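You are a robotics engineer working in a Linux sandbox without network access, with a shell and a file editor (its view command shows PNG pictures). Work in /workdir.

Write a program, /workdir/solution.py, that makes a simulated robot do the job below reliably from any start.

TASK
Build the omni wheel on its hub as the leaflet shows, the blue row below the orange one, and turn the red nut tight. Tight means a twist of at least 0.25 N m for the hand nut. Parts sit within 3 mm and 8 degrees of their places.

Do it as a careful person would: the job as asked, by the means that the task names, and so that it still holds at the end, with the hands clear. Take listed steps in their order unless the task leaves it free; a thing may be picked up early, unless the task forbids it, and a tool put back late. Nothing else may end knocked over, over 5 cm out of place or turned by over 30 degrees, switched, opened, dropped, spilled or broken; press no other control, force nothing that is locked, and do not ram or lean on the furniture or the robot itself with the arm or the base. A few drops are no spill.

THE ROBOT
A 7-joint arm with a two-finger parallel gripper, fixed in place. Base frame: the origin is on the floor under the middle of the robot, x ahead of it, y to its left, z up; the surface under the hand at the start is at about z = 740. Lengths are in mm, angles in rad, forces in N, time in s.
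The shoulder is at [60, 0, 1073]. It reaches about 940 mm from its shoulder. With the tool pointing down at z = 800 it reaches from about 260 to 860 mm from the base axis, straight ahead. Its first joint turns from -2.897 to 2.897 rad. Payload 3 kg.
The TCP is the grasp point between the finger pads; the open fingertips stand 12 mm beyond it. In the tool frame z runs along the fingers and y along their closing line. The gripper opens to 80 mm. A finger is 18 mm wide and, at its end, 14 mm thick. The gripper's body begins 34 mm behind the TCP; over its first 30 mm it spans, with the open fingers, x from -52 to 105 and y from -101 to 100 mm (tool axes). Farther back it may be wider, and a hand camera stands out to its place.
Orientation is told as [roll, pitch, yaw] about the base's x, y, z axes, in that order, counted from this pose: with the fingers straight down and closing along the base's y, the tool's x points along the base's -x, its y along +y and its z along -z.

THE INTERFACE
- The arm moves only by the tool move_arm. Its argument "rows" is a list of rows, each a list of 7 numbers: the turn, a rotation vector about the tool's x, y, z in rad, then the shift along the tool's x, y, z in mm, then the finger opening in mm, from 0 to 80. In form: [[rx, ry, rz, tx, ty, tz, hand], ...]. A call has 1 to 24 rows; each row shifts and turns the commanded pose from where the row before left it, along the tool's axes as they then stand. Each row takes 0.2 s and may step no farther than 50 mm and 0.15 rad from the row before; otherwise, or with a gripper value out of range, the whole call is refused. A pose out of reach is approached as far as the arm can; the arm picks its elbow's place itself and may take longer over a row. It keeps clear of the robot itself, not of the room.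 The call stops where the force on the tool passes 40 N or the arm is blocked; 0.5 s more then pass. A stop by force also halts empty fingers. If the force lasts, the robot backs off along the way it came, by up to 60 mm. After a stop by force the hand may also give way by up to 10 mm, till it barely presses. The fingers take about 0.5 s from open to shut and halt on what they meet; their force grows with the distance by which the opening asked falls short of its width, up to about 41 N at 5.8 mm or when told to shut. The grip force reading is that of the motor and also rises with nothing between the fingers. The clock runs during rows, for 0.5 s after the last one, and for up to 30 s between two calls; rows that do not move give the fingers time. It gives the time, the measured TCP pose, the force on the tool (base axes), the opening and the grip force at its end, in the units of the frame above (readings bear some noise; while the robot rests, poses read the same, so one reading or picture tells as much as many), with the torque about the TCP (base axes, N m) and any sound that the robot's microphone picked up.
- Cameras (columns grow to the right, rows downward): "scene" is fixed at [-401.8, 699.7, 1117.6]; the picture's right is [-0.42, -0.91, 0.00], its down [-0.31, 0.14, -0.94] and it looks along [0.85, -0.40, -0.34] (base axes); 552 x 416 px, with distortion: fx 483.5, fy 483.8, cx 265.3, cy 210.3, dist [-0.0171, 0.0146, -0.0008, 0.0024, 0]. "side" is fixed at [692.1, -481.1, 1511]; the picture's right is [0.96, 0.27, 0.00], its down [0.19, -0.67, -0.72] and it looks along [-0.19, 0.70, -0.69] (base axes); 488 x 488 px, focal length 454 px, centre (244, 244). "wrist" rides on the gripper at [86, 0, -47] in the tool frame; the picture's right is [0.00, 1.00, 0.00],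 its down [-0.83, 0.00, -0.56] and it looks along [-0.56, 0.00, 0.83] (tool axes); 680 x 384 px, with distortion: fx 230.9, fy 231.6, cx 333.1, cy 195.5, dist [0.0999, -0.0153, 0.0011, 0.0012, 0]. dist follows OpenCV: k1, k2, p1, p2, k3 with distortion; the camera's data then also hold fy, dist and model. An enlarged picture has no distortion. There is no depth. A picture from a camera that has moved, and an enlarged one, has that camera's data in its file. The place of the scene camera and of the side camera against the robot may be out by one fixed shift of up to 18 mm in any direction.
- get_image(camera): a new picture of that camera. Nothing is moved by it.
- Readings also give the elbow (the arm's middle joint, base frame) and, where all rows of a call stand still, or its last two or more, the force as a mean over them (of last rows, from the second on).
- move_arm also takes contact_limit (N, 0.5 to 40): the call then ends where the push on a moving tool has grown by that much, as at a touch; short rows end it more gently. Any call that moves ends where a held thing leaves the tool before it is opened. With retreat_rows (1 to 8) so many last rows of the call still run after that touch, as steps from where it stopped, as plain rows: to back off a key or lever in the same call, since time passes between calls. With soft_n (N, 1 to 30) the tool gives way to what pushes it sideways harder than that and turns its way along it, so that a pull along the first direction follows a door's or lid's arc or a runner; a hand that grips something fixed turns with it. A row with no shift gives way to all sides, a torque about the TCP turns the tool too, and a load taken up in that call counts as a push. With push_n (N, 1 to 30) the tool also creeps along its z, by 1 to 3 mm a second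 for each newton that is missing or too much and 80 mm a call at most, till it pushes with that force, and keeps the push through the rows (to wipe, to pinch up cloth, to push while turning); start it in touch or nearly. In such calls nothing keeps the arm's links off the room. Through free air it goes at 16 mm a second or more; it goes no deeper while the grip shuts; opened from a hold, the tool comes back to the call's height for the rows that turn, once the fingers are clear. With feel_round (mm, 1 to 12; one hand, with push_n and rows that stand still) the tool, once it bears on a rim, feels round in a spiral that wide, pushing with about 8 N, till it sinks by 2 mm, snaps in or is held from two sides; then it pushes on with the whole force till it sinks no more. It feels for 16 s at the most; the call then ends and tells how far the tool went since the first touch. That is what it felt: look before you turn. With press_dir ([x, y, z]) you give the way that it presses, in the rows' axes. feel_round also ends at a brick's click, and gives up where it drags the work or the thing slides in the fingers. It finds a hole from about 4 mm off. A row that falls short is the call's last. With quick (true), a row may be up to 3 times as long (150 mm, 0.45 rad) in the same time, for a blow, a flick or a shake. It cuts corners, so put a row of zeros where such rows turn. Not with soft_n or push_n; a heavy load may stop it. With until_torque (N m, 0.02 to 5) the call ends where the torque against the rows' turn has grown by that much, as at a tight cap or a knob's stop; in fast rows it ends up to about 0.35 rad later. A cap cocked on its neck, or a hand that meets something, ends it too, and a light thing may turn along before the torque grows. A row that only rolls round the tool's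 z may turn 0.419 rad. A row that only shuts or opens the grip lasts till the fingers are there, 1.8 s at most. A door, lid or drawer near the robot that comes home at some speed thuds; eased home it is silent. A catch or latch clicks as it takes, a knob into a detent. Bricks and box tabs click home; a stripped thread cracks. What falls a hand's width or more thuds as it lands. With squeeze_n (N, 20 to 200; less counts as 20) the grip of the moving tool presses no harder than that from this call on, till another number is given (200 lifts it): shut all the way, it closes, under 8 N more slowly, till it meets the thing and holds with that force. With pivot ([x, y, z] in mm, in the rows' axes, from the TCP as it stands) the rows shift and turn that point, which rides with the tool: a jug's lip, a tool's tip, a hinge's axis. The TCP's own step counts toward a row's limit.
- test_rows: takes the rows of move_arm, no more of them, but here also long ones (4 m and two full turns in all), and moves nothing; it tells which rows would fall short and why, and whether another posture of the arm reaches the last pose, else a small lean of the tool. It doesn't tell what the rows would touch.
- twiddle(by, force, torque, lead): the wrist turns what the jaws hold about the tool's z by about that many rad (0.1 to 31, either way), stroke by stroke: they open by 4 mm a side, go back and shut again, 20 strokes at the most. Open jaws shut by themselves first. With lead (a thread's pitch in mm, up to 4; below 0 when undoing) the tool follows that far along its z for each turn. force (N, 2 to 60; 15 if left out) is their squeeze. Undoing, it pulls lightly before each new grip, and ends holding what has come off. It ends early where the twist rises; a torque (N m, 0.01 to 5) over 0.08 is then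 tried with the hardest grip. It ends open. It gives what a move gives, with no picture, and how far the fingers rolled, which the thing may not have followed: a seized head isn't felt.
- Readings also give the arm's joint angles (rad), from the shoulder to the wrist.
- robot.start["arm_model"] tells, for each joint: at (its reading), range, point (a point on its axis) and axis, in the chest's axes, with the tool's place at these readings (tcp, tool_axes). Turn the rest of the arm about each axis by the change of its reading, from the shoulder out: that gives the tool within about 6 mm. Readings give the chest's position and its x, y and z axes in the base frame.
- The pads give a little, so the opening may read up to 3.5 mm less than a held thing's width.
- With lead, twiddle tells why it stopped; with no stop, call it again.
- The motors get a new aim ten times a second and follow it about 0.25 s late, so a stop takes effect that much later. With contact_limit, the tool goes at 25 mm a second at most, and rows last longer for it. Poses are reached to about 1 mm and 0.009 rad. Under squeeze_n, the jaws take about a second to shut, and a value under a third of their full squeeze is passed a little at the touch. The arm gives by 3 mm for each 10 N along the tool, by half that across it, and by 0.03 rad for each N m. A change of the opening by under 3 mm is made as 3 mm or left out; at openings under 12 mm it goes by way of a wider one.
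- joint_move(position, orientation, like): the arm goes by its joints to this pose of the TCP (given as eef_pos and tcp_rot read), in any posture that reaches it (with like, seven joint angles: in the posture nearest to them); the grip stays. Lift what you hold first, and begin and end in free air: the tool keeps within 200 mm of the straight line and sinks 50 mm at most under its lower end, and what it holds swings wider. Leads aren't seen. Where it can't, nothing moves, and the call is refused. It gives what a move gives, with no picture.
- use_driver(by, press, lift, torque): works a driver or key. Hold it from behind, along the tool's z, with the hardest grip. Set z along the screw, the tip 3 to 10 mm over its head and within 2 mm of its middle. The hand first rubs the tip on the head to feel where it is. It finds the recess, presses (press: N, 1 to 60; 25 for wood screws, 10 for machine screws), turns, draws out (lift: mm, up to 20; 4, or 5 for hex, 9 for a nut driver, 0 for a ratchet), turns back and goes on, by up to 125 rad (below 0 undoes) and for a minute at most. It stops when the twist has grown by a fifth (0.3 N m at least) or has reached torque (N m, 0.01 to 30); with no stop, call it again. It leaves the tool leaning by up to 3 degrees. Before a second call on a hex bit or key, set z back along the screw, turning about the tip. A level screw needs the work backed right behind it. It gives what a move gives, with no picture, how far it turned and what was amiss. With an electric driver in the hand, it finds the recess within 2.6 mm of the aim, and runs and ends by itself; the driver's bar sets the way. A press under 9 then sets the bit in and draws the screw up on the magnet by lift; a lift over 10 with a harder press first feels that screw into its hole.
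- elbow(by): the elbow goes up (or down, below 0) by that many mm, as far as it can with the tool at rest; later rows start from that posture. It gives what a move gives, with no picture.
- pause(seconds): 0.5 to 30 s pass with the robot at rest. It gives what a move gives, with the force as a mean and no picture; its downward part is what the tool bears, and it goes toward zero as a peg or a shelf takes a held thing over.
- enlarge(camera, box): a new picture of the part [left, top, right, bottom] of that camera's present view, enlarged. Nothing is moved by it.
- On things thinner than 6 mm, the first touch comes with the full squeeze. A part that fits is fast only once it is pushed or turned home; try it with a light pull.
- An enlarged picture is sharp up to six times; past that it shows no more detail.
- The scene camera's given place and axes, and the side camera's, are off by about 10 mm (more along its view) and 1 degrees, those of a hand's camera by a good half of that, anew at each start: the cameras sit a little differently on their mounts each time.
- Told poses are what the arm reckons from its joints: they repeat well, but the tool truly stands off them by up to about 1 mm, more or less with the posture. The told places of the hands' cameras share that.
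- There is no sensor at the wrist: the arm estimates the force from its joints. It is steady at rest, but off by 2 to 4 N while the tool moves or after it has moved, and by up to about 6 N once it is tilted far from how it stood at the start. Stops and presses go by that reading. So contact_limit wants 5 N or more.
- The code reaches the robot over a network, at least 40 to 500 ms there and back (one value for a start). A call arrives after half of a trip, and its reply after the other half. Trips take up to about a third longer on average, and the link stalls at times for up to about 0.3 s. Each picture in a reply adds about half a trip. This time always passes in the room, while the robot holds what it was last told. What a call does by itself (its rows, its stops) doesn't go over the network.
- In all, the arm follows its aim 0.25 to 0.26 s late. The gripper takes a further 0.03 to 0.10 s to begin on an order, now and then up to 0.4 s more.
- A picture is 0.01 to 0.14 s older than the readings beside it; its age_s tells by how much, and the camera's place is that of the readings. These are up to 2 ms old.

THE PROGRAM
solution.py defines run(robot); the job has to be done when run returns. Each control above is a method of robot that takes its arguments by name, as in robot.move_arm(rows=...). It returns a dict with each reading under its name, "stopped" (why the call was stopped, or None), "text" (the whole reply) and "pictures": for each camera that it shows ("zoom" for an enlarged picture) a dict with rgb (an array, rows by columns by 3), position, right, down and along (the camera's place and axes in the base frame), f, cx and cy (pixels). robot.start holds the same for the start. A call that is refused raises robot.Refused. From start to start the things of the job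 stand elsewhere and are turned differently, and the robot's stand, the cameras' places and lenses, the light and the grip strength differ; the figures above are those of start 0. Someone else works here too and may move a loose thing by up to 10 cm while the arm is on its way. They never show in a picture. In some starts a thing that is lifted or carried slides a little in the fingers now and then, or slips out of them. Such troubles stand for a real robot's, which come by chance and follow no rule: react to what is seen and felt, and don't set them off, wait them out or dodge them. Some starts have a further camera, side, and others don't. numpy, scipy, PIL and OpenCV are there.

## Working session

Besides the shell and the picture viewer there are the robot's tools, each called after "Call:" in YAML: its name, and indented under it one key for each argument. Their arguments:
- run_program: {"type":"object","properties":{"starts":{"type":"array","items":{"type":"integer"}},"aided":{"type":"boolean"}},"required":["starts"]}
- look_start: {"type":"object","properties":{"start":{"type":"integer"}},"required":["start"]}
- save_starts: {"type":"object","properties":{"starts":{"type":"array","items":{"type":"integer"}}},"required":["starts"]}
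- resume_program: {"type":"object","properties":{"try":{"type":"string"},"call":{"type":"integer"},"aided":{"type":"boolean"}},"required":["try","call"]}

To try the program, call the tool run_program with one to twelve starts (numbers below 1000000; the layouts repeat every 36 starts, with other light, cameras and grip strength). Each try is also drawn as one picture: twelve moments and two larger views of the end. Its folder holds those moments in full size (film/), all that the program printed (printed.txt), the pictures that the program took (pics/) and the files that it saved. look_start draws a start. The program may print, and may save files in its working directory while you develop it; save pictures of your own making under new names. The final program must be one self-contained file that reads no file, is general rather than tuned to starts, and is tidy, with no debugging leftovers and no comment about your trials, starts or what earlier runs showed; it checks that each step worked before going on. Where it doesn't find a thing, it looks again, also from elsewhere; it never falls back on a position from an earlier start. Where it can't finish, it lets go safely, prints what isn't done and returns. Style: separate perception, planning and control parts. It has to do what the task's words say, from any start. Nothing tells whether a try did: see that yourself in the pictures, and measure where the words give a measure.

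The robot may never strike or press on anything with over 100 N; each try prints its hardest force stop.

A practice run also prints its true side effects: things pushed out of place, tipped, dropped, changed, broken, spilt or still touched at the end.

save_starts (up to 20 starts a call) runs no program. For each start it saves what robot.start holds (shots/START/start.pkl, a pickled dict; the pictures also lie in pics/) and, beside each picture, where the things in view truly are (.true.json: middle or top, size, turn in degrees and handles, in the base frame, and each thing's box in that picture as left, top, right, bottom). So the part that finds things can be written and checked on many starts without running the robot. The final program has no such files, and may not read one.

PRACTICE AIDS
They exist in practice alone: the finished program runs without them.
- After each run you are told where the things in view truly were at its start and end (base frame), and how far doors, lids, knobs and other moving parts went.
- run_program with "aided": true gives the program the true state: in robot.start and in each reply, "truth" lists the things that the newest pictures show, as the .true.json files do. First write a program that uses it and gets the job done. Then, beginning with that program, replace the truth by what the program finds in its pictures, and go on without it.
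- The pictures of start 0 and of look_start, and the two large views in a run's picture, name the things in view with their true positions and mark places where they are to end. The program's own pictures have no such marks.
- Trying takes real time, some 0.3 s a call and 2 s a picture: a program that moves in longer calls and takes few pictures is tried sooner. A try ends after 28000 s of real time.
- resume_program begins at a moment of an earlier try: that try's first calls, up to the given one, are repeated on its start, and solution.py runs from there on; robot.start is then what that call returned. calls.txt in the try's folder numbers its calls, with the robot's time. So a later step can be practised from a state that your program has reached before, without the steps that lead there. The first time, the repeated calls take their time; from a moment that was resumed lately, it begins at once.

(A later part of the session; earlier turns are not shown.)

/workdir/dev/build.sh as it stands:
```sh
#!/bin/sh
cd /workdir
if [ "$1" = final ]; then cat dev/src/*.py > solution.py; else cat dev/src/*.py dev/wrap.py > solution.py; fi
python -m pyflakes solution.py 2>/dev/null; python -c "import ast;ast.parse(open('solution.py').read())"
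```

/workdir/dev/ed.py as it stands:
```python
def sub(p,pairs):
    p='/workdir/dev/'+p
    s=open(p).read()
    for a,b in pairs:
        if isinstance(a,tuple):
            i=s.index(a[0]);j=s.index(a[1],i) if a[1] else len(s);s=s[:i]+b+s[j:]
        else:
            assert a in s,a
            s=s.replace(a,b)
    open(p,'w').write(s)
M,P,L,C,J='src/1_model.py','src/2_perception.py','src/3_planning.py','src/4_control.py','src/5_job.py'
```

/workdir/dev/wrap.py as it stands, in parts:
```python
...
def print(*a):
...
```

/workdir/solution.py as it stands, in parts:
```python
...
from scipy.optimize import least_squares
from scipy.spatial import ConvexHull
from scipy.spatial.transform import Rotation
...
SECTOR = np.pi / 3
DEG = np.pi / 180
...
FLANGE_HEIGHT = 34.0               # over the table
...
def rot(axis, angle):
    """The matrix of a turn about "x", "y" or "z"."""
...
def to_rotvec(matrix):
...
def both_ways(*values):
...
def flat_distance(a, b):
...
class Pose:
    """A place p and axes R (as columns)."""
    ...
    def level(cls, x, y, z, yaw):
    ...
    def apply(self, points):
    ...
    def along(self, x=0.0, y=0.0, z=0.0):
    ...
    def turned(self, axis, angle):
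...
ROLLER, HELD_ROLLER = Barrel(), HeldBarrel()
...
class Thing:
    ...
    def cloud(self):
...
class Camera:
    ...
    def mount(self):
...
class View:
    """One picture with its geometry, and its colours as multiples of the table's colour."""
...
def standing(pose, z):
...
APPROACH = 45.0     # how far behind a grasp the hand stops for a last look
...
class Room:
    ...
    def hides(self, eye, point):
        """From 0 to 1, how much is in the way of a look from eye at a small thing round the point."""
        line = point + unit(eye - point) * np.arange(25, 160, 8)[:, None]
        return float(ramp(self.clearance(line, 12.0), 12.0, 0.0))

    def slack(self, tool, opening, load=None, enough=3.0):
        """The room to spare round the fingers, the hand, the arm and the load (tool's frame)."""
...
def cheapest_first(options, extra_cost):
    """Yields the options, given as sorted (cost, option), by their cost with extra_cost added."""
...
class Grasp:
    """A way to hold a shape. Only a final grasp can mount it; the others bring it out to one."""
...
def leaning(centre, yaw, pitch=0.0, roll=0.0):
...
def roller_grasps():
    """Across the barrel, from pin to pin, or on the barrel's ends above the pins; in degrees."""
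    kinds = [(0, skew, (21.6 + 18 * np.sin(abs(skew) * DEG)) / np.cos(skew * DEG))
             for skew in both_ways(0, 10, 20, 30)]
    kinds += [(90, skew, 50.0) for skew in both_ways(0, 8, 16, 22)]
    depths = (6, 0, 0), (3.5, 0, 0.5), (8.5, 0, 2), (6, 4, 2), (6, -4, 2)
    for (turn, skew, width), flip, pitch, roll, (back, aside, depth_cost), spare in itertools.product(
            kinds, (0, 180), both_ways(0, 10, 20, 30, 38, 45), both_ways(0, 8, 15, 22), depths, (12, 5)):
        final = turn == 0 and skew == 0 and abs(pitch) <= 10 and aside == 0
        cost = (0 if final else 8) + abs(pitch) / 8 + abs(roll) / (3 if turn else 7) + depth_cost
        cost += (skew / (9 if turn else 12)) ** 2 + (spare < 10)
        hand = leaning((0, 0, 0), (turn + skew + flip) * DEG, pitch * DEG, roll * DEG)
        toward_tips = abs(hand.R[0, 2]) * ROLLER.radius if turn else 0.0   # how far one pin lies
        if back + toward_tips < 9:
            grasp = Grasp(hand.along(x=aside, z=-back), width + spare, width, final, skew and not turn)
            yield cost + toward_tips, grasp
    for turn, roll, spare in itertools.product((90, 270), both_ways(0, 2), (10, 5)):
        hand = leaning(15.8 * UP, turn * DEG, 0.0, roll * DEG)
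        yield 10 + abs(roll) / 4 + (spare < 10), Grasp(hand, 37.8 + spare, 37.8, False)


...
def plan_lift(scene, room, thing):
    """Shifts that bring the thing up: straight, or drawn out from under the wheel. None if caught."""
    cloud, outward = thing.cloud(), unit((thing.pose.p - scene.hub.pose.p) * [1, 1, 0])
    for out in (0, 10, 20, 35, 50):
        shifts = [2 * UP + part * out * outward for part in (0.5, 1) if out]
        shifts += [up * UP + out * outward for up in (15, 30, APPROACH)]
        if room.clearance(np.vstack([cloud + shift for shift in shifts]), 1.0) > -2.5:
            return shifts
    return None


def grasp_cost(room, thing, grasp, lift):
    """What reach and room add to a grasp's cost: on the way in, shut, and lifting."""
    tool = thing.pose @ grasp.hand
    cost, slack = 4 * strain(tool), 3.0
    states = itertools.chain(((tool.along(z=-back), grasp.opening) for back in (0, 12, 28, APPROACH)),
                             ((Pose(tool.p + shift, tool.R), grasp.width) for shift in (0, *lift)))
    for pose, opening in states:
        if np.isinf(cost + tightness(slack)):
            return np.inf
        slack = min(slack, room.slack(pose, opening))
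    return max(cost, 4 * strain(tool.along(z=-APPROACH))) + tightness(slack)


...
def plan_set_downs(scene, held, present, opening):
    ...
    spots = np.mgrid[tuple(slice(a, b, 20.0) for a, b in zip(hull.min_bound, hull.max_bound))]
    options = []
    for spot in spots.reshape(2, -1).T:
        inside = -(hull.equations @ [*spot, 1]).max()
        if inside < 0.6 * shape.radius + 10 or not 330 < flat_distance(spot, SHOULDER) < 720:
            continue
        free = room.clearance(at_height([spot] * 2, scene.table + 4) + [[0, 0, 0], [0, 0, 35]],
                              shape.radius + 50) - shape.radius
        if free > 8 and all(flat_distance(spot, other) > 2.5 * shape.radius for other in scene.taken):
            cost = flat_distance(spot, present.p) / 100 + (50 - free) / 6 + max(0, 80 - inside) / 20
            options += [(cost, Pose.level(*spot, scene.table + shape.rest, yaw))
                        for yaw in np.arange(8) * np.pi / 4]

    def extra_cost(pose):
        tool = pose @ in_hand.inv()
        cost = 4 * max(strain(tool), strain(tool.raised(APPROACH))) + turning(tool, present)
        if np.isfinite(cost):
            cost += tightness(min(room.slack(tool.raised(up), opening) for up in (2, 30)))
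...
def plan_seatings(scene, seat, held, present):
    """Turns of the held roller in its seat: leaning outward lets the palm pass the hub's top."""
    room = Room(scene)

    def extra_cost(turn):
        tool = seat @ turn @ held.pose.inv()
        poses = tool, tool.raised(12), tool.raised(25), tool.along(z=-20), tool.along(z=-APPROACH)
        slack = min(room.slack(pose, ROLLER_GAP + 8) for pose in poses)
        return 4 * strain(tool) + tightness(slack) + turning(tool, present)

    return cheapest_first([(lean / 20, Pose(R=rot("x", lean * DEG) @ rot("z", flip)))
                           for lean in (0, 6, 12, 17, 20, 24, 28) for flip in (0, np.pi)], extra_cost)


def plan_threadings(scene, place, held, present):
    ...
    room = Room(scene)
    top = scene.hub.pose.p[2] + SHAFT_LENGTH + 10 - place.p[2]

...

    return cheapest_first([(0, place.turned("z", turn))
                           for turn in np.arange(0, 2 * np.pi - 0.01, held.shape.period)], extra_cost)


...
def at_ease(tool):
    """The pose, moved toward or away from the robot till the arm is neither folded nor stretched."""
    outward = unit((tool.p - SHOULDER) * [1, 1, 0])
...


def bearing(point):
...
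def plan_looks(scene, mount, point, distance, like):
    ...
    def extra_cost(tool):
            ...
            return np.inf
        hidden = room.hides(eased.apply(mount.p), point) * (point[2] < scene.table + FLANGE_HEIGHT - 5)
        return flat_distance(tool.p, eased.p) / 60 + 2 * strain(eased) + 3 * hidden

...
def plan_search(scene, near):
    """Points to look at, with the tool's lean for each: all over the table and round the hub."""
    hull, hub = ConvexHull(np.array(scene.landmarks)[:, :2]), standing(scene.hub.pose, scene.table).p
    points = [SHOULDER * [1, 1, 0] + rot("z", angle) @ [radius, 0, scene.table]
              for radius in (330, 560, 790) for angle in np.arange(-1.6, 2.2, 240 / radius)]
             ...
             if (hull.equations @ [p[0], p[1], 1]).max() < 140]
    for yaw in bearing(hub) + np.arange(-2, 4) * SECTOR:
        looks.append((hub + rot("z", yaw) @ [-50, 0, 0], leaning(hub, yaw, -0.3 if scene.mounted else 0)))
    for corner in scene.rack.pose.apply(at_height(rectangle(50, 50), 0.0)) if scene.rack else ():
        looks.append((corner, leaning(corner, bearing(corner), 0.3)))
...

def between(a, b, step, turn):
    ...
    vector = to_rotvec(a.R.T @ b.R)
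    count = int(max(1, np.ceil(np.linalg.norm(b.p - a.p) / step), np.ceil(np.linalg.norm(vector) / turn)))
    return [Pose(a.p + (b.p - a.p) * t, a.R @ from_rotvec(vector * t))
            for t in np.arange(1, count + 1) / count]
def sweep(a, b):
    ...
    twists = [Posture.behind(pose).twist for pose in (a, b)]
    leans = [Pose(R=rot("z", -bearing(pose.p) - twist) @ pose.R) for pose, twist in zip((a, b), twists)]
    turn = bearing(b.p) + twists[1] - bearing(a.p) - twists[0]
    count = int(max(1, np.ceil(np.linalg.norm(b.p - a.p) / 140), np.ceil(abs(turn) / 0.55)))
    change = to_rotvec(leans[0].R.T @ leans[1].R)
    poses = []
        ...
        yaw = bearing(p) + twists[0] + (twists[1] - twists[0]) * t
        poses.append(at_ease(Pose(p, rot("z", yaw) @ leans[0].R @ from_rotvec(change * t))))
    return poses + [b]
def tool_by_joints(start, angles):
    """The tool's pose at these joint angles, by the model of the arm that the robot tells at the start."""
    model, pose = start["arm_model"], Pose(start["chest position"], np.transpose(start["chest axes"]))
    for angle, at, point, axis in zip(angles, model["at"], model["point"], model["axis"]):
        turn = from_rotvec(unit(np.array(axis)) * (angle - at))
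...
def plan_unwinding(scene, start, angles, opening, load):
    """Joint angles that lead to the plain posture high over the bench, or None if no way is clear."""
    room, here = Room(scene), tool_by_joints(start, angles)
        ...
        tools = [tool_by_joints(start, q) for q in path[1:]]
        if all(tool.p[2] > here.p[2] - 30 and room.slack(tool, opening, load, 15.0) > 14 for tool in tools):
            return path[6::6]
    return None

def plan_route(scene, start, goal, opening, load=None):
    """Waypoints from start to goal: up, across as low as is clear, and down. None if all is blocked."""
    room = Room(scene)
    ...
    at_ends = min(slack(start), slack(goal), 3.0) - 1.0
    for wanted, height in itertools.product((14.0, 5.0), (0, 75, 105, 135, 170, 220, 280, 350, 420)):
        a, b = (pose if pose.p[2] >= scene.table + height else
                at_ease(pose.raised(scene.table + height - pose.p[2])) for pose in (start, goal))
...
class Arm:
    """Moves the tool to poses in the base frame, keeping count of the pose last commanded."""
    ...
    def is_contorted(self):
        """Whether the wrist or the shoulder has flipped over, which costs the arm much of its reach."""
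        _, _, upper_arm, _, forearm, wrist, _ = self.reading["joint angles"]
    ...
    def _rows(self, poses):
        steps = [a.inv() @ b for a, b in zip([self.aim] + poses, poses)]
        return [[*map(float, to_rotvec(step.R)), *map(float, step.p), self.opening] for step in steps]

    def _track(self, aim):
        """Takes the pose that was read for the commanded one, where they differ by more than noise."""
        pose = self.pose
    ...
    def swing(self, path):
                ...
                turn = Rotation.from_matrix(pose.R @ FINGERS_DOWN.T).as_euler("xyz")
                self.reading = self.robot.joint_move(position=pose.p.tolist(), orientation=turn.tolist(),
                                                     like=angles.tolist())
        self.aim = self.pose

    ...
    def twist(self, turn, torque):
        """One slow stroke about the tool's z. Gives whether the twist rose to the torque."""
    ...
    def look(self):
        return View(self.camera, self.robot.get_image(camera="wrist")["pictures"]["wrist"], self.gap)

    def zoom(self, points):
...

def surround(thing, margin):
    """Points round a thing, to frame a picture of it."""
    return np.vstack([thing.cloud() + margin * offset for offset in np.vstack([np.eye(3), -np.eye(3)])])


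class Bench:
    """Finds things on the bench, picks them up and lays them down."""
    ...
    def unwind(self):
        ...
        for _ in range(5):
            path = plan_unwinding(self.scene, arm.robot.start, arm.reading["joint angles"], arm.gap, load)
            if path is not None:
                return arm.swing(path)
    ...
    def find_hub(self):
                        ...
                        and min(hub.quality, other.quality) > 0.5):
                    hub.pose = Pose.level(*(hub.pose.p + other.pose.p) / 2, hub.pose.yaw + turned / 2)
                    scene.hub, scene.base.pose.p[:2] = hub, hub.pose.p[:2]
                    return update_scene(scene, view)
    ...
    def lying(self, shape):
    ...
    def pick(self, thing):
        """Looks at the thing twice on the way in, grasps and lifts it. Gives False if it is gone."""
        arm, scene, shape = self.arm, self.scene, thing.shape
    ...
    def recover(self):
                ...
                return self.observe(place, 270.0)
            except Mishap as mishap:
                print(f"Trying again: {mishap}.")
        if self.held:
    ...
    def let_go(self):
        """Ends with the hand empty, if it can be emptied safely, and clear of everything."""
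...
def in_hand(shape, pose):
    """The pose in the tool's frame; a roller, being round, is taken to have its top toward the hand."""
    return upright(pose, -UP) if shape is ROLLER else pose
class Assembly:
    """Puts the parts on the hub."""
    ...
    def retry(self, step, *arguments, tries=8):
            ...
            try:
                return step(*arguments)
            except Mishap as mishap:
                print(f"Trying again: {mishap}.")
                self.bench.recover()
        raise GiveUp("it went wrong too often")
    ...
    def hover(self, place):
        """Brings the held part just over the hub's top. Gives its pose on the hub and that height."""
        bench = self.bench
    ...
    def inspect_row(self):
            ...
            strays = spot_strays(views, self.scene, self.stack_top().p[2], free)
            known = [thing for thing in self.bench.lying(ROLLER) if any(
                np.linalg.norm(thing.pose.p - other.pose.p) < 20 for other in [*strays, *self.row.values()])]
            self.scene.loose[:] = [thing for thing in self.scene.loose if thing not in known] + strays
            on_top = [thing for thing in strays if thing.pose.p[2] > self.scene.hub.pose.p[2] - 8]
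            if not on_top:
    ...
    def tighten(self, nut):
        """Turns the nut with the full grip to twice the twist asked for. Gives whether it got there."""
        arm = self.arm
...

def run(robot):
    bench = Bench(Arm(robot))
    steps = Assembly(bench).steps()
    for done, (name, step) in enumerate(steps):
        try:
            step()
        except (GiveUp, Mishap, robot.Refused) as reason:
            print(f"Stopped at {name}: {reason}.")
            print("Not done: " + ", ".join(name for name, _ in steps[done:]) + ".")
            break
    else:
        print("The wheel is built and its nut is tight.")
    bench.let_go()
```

```bash
cd /workdir && python - <<'E'
import sys;sys.path.insert(0,'dev')
from ed import *
sub(L,[('"""From 0 to 1, how much is in the way of a look from eye at a small thing round the point."""','"""From 0 to 1, how much is in the way of a look from eye at a small thing at point."""'),
('''    for (turn, skew, width), flip, pitch, roll, (back, aside, depth_cost), spare in itertools.product(
            kinds, (0, 180), both_ways(0, 10, 20, 30, 38, 45), both_ways(0, 8, 15, 22), depths, (12, 5)):
''','''    pitches, rolls = both_ways(0, 10, 20, 30, 38, 45), both_ways(0, 8, 15, 22)
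    choices = itertools.product(kinds, (0, 180), pitches, rolls, depths, (12, 5))
    for (turn, skew, width), flip, pitch, roll, (back, aside, depth_cost), spare in choices:
'''),
('''            grasp = Grasp(hand.along(x=aside, z=-back), width + spare, width, final, skew and not turn)
            yield cost + toward_tips, grasp
''','''            hand, swings = hand.along(x=aside, z=-back), skew != 0 and turn == 0
            yield cost + toward_tips, Grasp(hand, width + spare, width, final, swings)
'''),
('"""Shifts that bring the thing up: straight, or drawn out from under the wheel. None if caught."""','"""Shifts that bring the thing up, straight or out from under the wheel; None if caught."""'),
('''    states = itertools.chain(((tool.along(z=-back), grasp.opening) for back in (0, 12, 28, APPROACH)),
                             ((Pose(tool.p + shift, tool.R), grasp.width) for shift in (0, *lift)))
    for pose, opening in states:
''','''    way_in = ((tool.along(z=-back), grasp.opening) for back in (0, 12, 28, APPROACH))
    way_out = ((Pose(tool.p + shift, tool.R), grasp.width) for shift in (0, *lift))
    for pose, opening in itertools.chain(way_in, way_out):
'''),
('''        if free > 8 and all(flat_distance(spot, other) > 2.5 * shape.radius for other in scene.taken):
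''','''        taken = any(flat_distance(spot, other) < 2.5 * shape.radius for other in scene.taken)
        if free > 8 and not taken:
'''),
('''    return cheapest_first([(lean / 20, Pose(R=rot("x", lean * DEG) @ rot("z", flip)))
                           for lean in (0, 6, 12, 17, 20, 24, 28) for flip in (0, np.pi)], extra_cost)
''','''    options = [(lean / 20, Pose(R=rot("x", lean * DEG) @ rot("z", flip)))
               for lean in (0, 6, 12, 17, 20, 24, 28) for flip in (0, np.pi)]
    return cheapest_first(options, extra_cost)
'''),
('''    return cheapest_first([(0, place.turned("z", turn))
                           for turn in np.arange(0, 2 * np.pi - 0.01, held.shape.period)], extra_cost)
''','''    turns = np.arange(0, 2 * np.pi - 0.01, held.shape.period)
    return cheapest_first([(0, place.turned("z", turn)) for turn in turns], extra_cost)
'''),
('"""The pose, moved toward or away from the robot till the arm is neither folded nor stretched."""','"""The pose, moved in or out till the arm is neither folded nor stretched."""'),
('''        hidden = room.hides(eased.apply(mount.p), point) * (point[2] < scene.table + FLANGE_HEIGHT - 5)
''','''        is_low = point[2] < scene.table + FLANGE_HEIGHT - 5
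        hidden = room.hides(eased.apply(mount.p), point) if is_low else 0.0
'''),
('''    hull, hub = ConvexHull(np.array(scene.landmarks)[:, :2]), standing(scene.hub.pose, scene.table).p
''','''    hull = ConvexHull(np.array(scene.landmarks)[:, :2])
    hub = standing(scene.hub.pose, scene.table).p
'''),
('''    for yaw in bearing(hub) + np.arange(-2, 4) * SECTOR:
        looks.append((hub + rot("z", yaw) @ [-50, 0, 0], leaning(hub, yaw, -0.3 if scene.mounted else 0)))
''','''    under_wheel = -0.3 if scene.mounted else 0.0
    for yaw in bearing(hub) + np.arange(-2, 4) * SECTOR:
        looks.append((hub + rot("z", yaw) @ [-50, 0, 0], leaning(hub, yaw, under_wheel)))
'''),
('''    count = int(max(1, np.ceil(np.linalg.norm(b.p - a.p) / step), np.ceil(np.linalg.norm(vector) / turn)))
''','''    count = int(np.ceil(max(1, np.linalg.norm(b.p - a.p) / step, np.linalg.norm(vector) / turn)))
'''),
('''    leans = [Pose(R=rot("z", -bearing(pose.p) - twist) @ pose.R) for pose, twist in zip((a, b), twists)]
''','''    leans = [rot("z", -bearing(pose.p) - twist) @ pose.R for pose, twist in zip((a, b), twists)]
'''),
('int(max(1, np.ceil(np.linalg.norm(b.p - a.p) / 140), np.ceil(abs(turn) / 0.55)))','int(np.ceil(max(1, np.linalg.norm(b.p - a.p) / 140, abs(turn) / 0.55)))'),
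('to_rotvec(leans[0].R.T @ leans[1].R)','to_rotvec(leans[0].T @ leans[1])'),('@ leans[0].R @ from_rotvec','@ leans[0] @ from_rotvec'),
('''    """The tool's pose at these joint angles, by the model of the arm that the robot tells at the start."""
    model, pose = start["arm_model"], Pose(start["chest position"], np.transpose(start["chest axes"]))
''','''    """The tool's pose at these joint angles, by the robot's own model of its arm."""
    model = start["arm_model"]
    pose = Pose(start["chest position"], np.transpose(start["chest axes"]))
'''),
('"""Joint angles that lead to the plain posture high over the bench, or None if no way is clear."""','"""Joint angles that lead to the plain posture high over the bench; None if blocked."""'),
('''        if all(tool.p[2] > here.p[2] - 30 and room.slack(tool, opening, load, 15.0) > 14 for tool in tools):
''','''        if all(tool.p[2] > here.p[2] - 30 and room.slack(tool, opening, load, 15.0) > 14
               for tool in tools):
'''),
('"""Waypoints from start to goal: up, across as low as is clear, and down. None if all is blocked."""','"""Waypoints from start to goal: up, across as low as is clear, and down; None if blocked."""'),
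('''    for wanted, height in itertools.product((14.0, 5.0), (0, 75, 105, 135, 170, 220, 280, 350, 420)):
''','''    heights = 0, 75, 105, 135, 170, 220, 280, 350, 420
    for wanted, height in itertools.product((14.0, 5.0), heights):
''')])
sub(C,[('"""Whether the wrist or the shoulder has flipped over, which costs the arm much of its reach."""','"""Whether the wrist or the shoulder has flipped over, which costs much of the reach."""'),
('''        return [[*map(float, to_rotvec(step.R)), *map(float, step.p), self.opening] for step in steps]
''','''        return [np.r_[to_rotvec(step.R), step.p, self.opening].tolist() for step in steps]
'''),
('"""Takes the pose that was read for the commanded one, where they differ by more than noise."""','"""Takes the pose read for the one commanded, where they differ by more than noise."""'),
('''                self.reading = self.robot.joint_move(position=pose.p.tolist(), orientation=turn.tolist(),
                                                     like=angles.tolist())
''','''                self.reading = self.robot.joint_move(
                    position=pose.p.tolist(), orientation=turn.tolist(), like=angles.tolist())
'''),
('''        return View(self.camera, self.robot.get_image(camera="wrist")["pictures"]["wrist"], self.gap)
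''','''        picture = self.robot.get_image(camera="wrist")["pictures"]["wrist"]
        return View(self.camera, picture, self.gap)
''')])
sub(J,[('''    return np.vstack([thing.cloud() + margin * offset for offset in np.vstack([np.eye(3), -np.eye(3)])])
''','''    offsets = margin * np.vstack([np.eye(3), -np.eye(3)])
    return np.vstack([thing.cloud() + offset for offset in offsets])
'''),
('''            path = plan_unwinding(self.scene, arm.robot.start, arm.reading["joint angles"], arm.gap, load)
''','''            angles = arm.reading["joint angles"]
            path = plan_unwinding(self.scene, arm.robot.start, angles, arm.gap, load)
'''),
('''                    hub.pose = Pose.level(*(hub.pose.p + other.pose.p) / 2, hub.pose.yaw + turned / 2)
''','''                    middle = (hub.pose.p + other.pose.p) / 2
                    hub.pose = Pose.level(*middle, hub.pose.yaw + turned / 2)
'''),
('"""Looks at the thing twice on the way in, grasps and lifts it. Gives False if it is gone."""','"""Looks at the thing twice on the way in, grasps and lifts it; False if it is gone."""'),
('''"""The pose in the tool's frame; a roller, being round, is taken to have its top toward the hand."""''','''"""The pose in the tool's frame; a roller, being round, has its top toward the hand."""'''),
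('''"""Brings the held part just over the hub's top. Gives its pose on the hub and that height."""''','''"""Brings the held part just over the hub's top. Gives the pose it is to take on the hub."""'''),
('''            known = [thing for thing in self.bench.lying(ROLLER) if any(
                np.linalg.norm(thing.pose.p - other.pose.p) < 20 for other in [*strays, *self.row.values()])]
            self.scene.loose[:] = [thing for thing in self.scene.loose if thing not in known] + strays
''','''            for thing in self.bench.lying(ROLLER):
                if any(np.linalg.norm(thing.pose.p - other.pose.p) < 20
                       for other in [*strays, *self.row.values()]):
                    self.scene.loose.remove(thing)
            self.scene.loose += strays
'''),
('"""Turns the nut with the full grip to twice the twist asked for. Gives whether it got there."""','"""Turns the nut with the full grip to twice the least twist. Gives whether it did."""'),
(('def run(robot):',None),'''def run(robot):
    bench = Bench(Arm(robot))
    steps = Assembly(bench).steps()
    for done, (name, step) in enumerate(steps):
        try:
            step()
        except (GiveUp, Mishap, robot.Refused, *UNSOLVABLE) as reason:
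            print(f"Stopped at {name}: {reason}.")
            print("Not done: " + ", ".join(name for name, _ in steps[done:]) + ".")
            break
    else:
        print("The wheel is built and its nut is tight.")
    bench.let_go()
'''),
('''            try:
                return step(*arguments)
            except Mishap as mishap:
''','''            try:
                return step(*arguments)
            except (Mishap, *UNSOLVABLE) as mishap:
'''),
('''            except Mishap as mishap:
                if attempt == 1:''','''            except (Mishap, *UNSOLVABLE) as mishap:
                if attempt == 1:'''),
('''def surround(thing, margin):''','''UNSOLVABLE = ValueError, QhullError, cv2.error  # what geometry raises where a view shows too little


def surround(thing, margin):''')])
sub(M,[('from scipy.spatial import ConvexHull','from scipy.spatial import ConvexHull, QhullError')])
E
sh dev/build.sh final && awk 'length>100{print FILENAME":"FNR": "$0}' solution.py; python -c "
import solution, scipy, numpy; print(scipy.__version__, issubclass(numpy.linalg.LinAlgError, ValueError))"; python -m pyflakes solution.py 2>&1 | head; python -m pycodestyle --max-line-length=100 solution.py 2>&1 | head; wc solution.py; sh dev/build.sh
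```

```text
1.16.1 True
python3.13: No module named pyflakes
python3.13: No module named pycodestyle
  2421  13233 112203 solution.py
```

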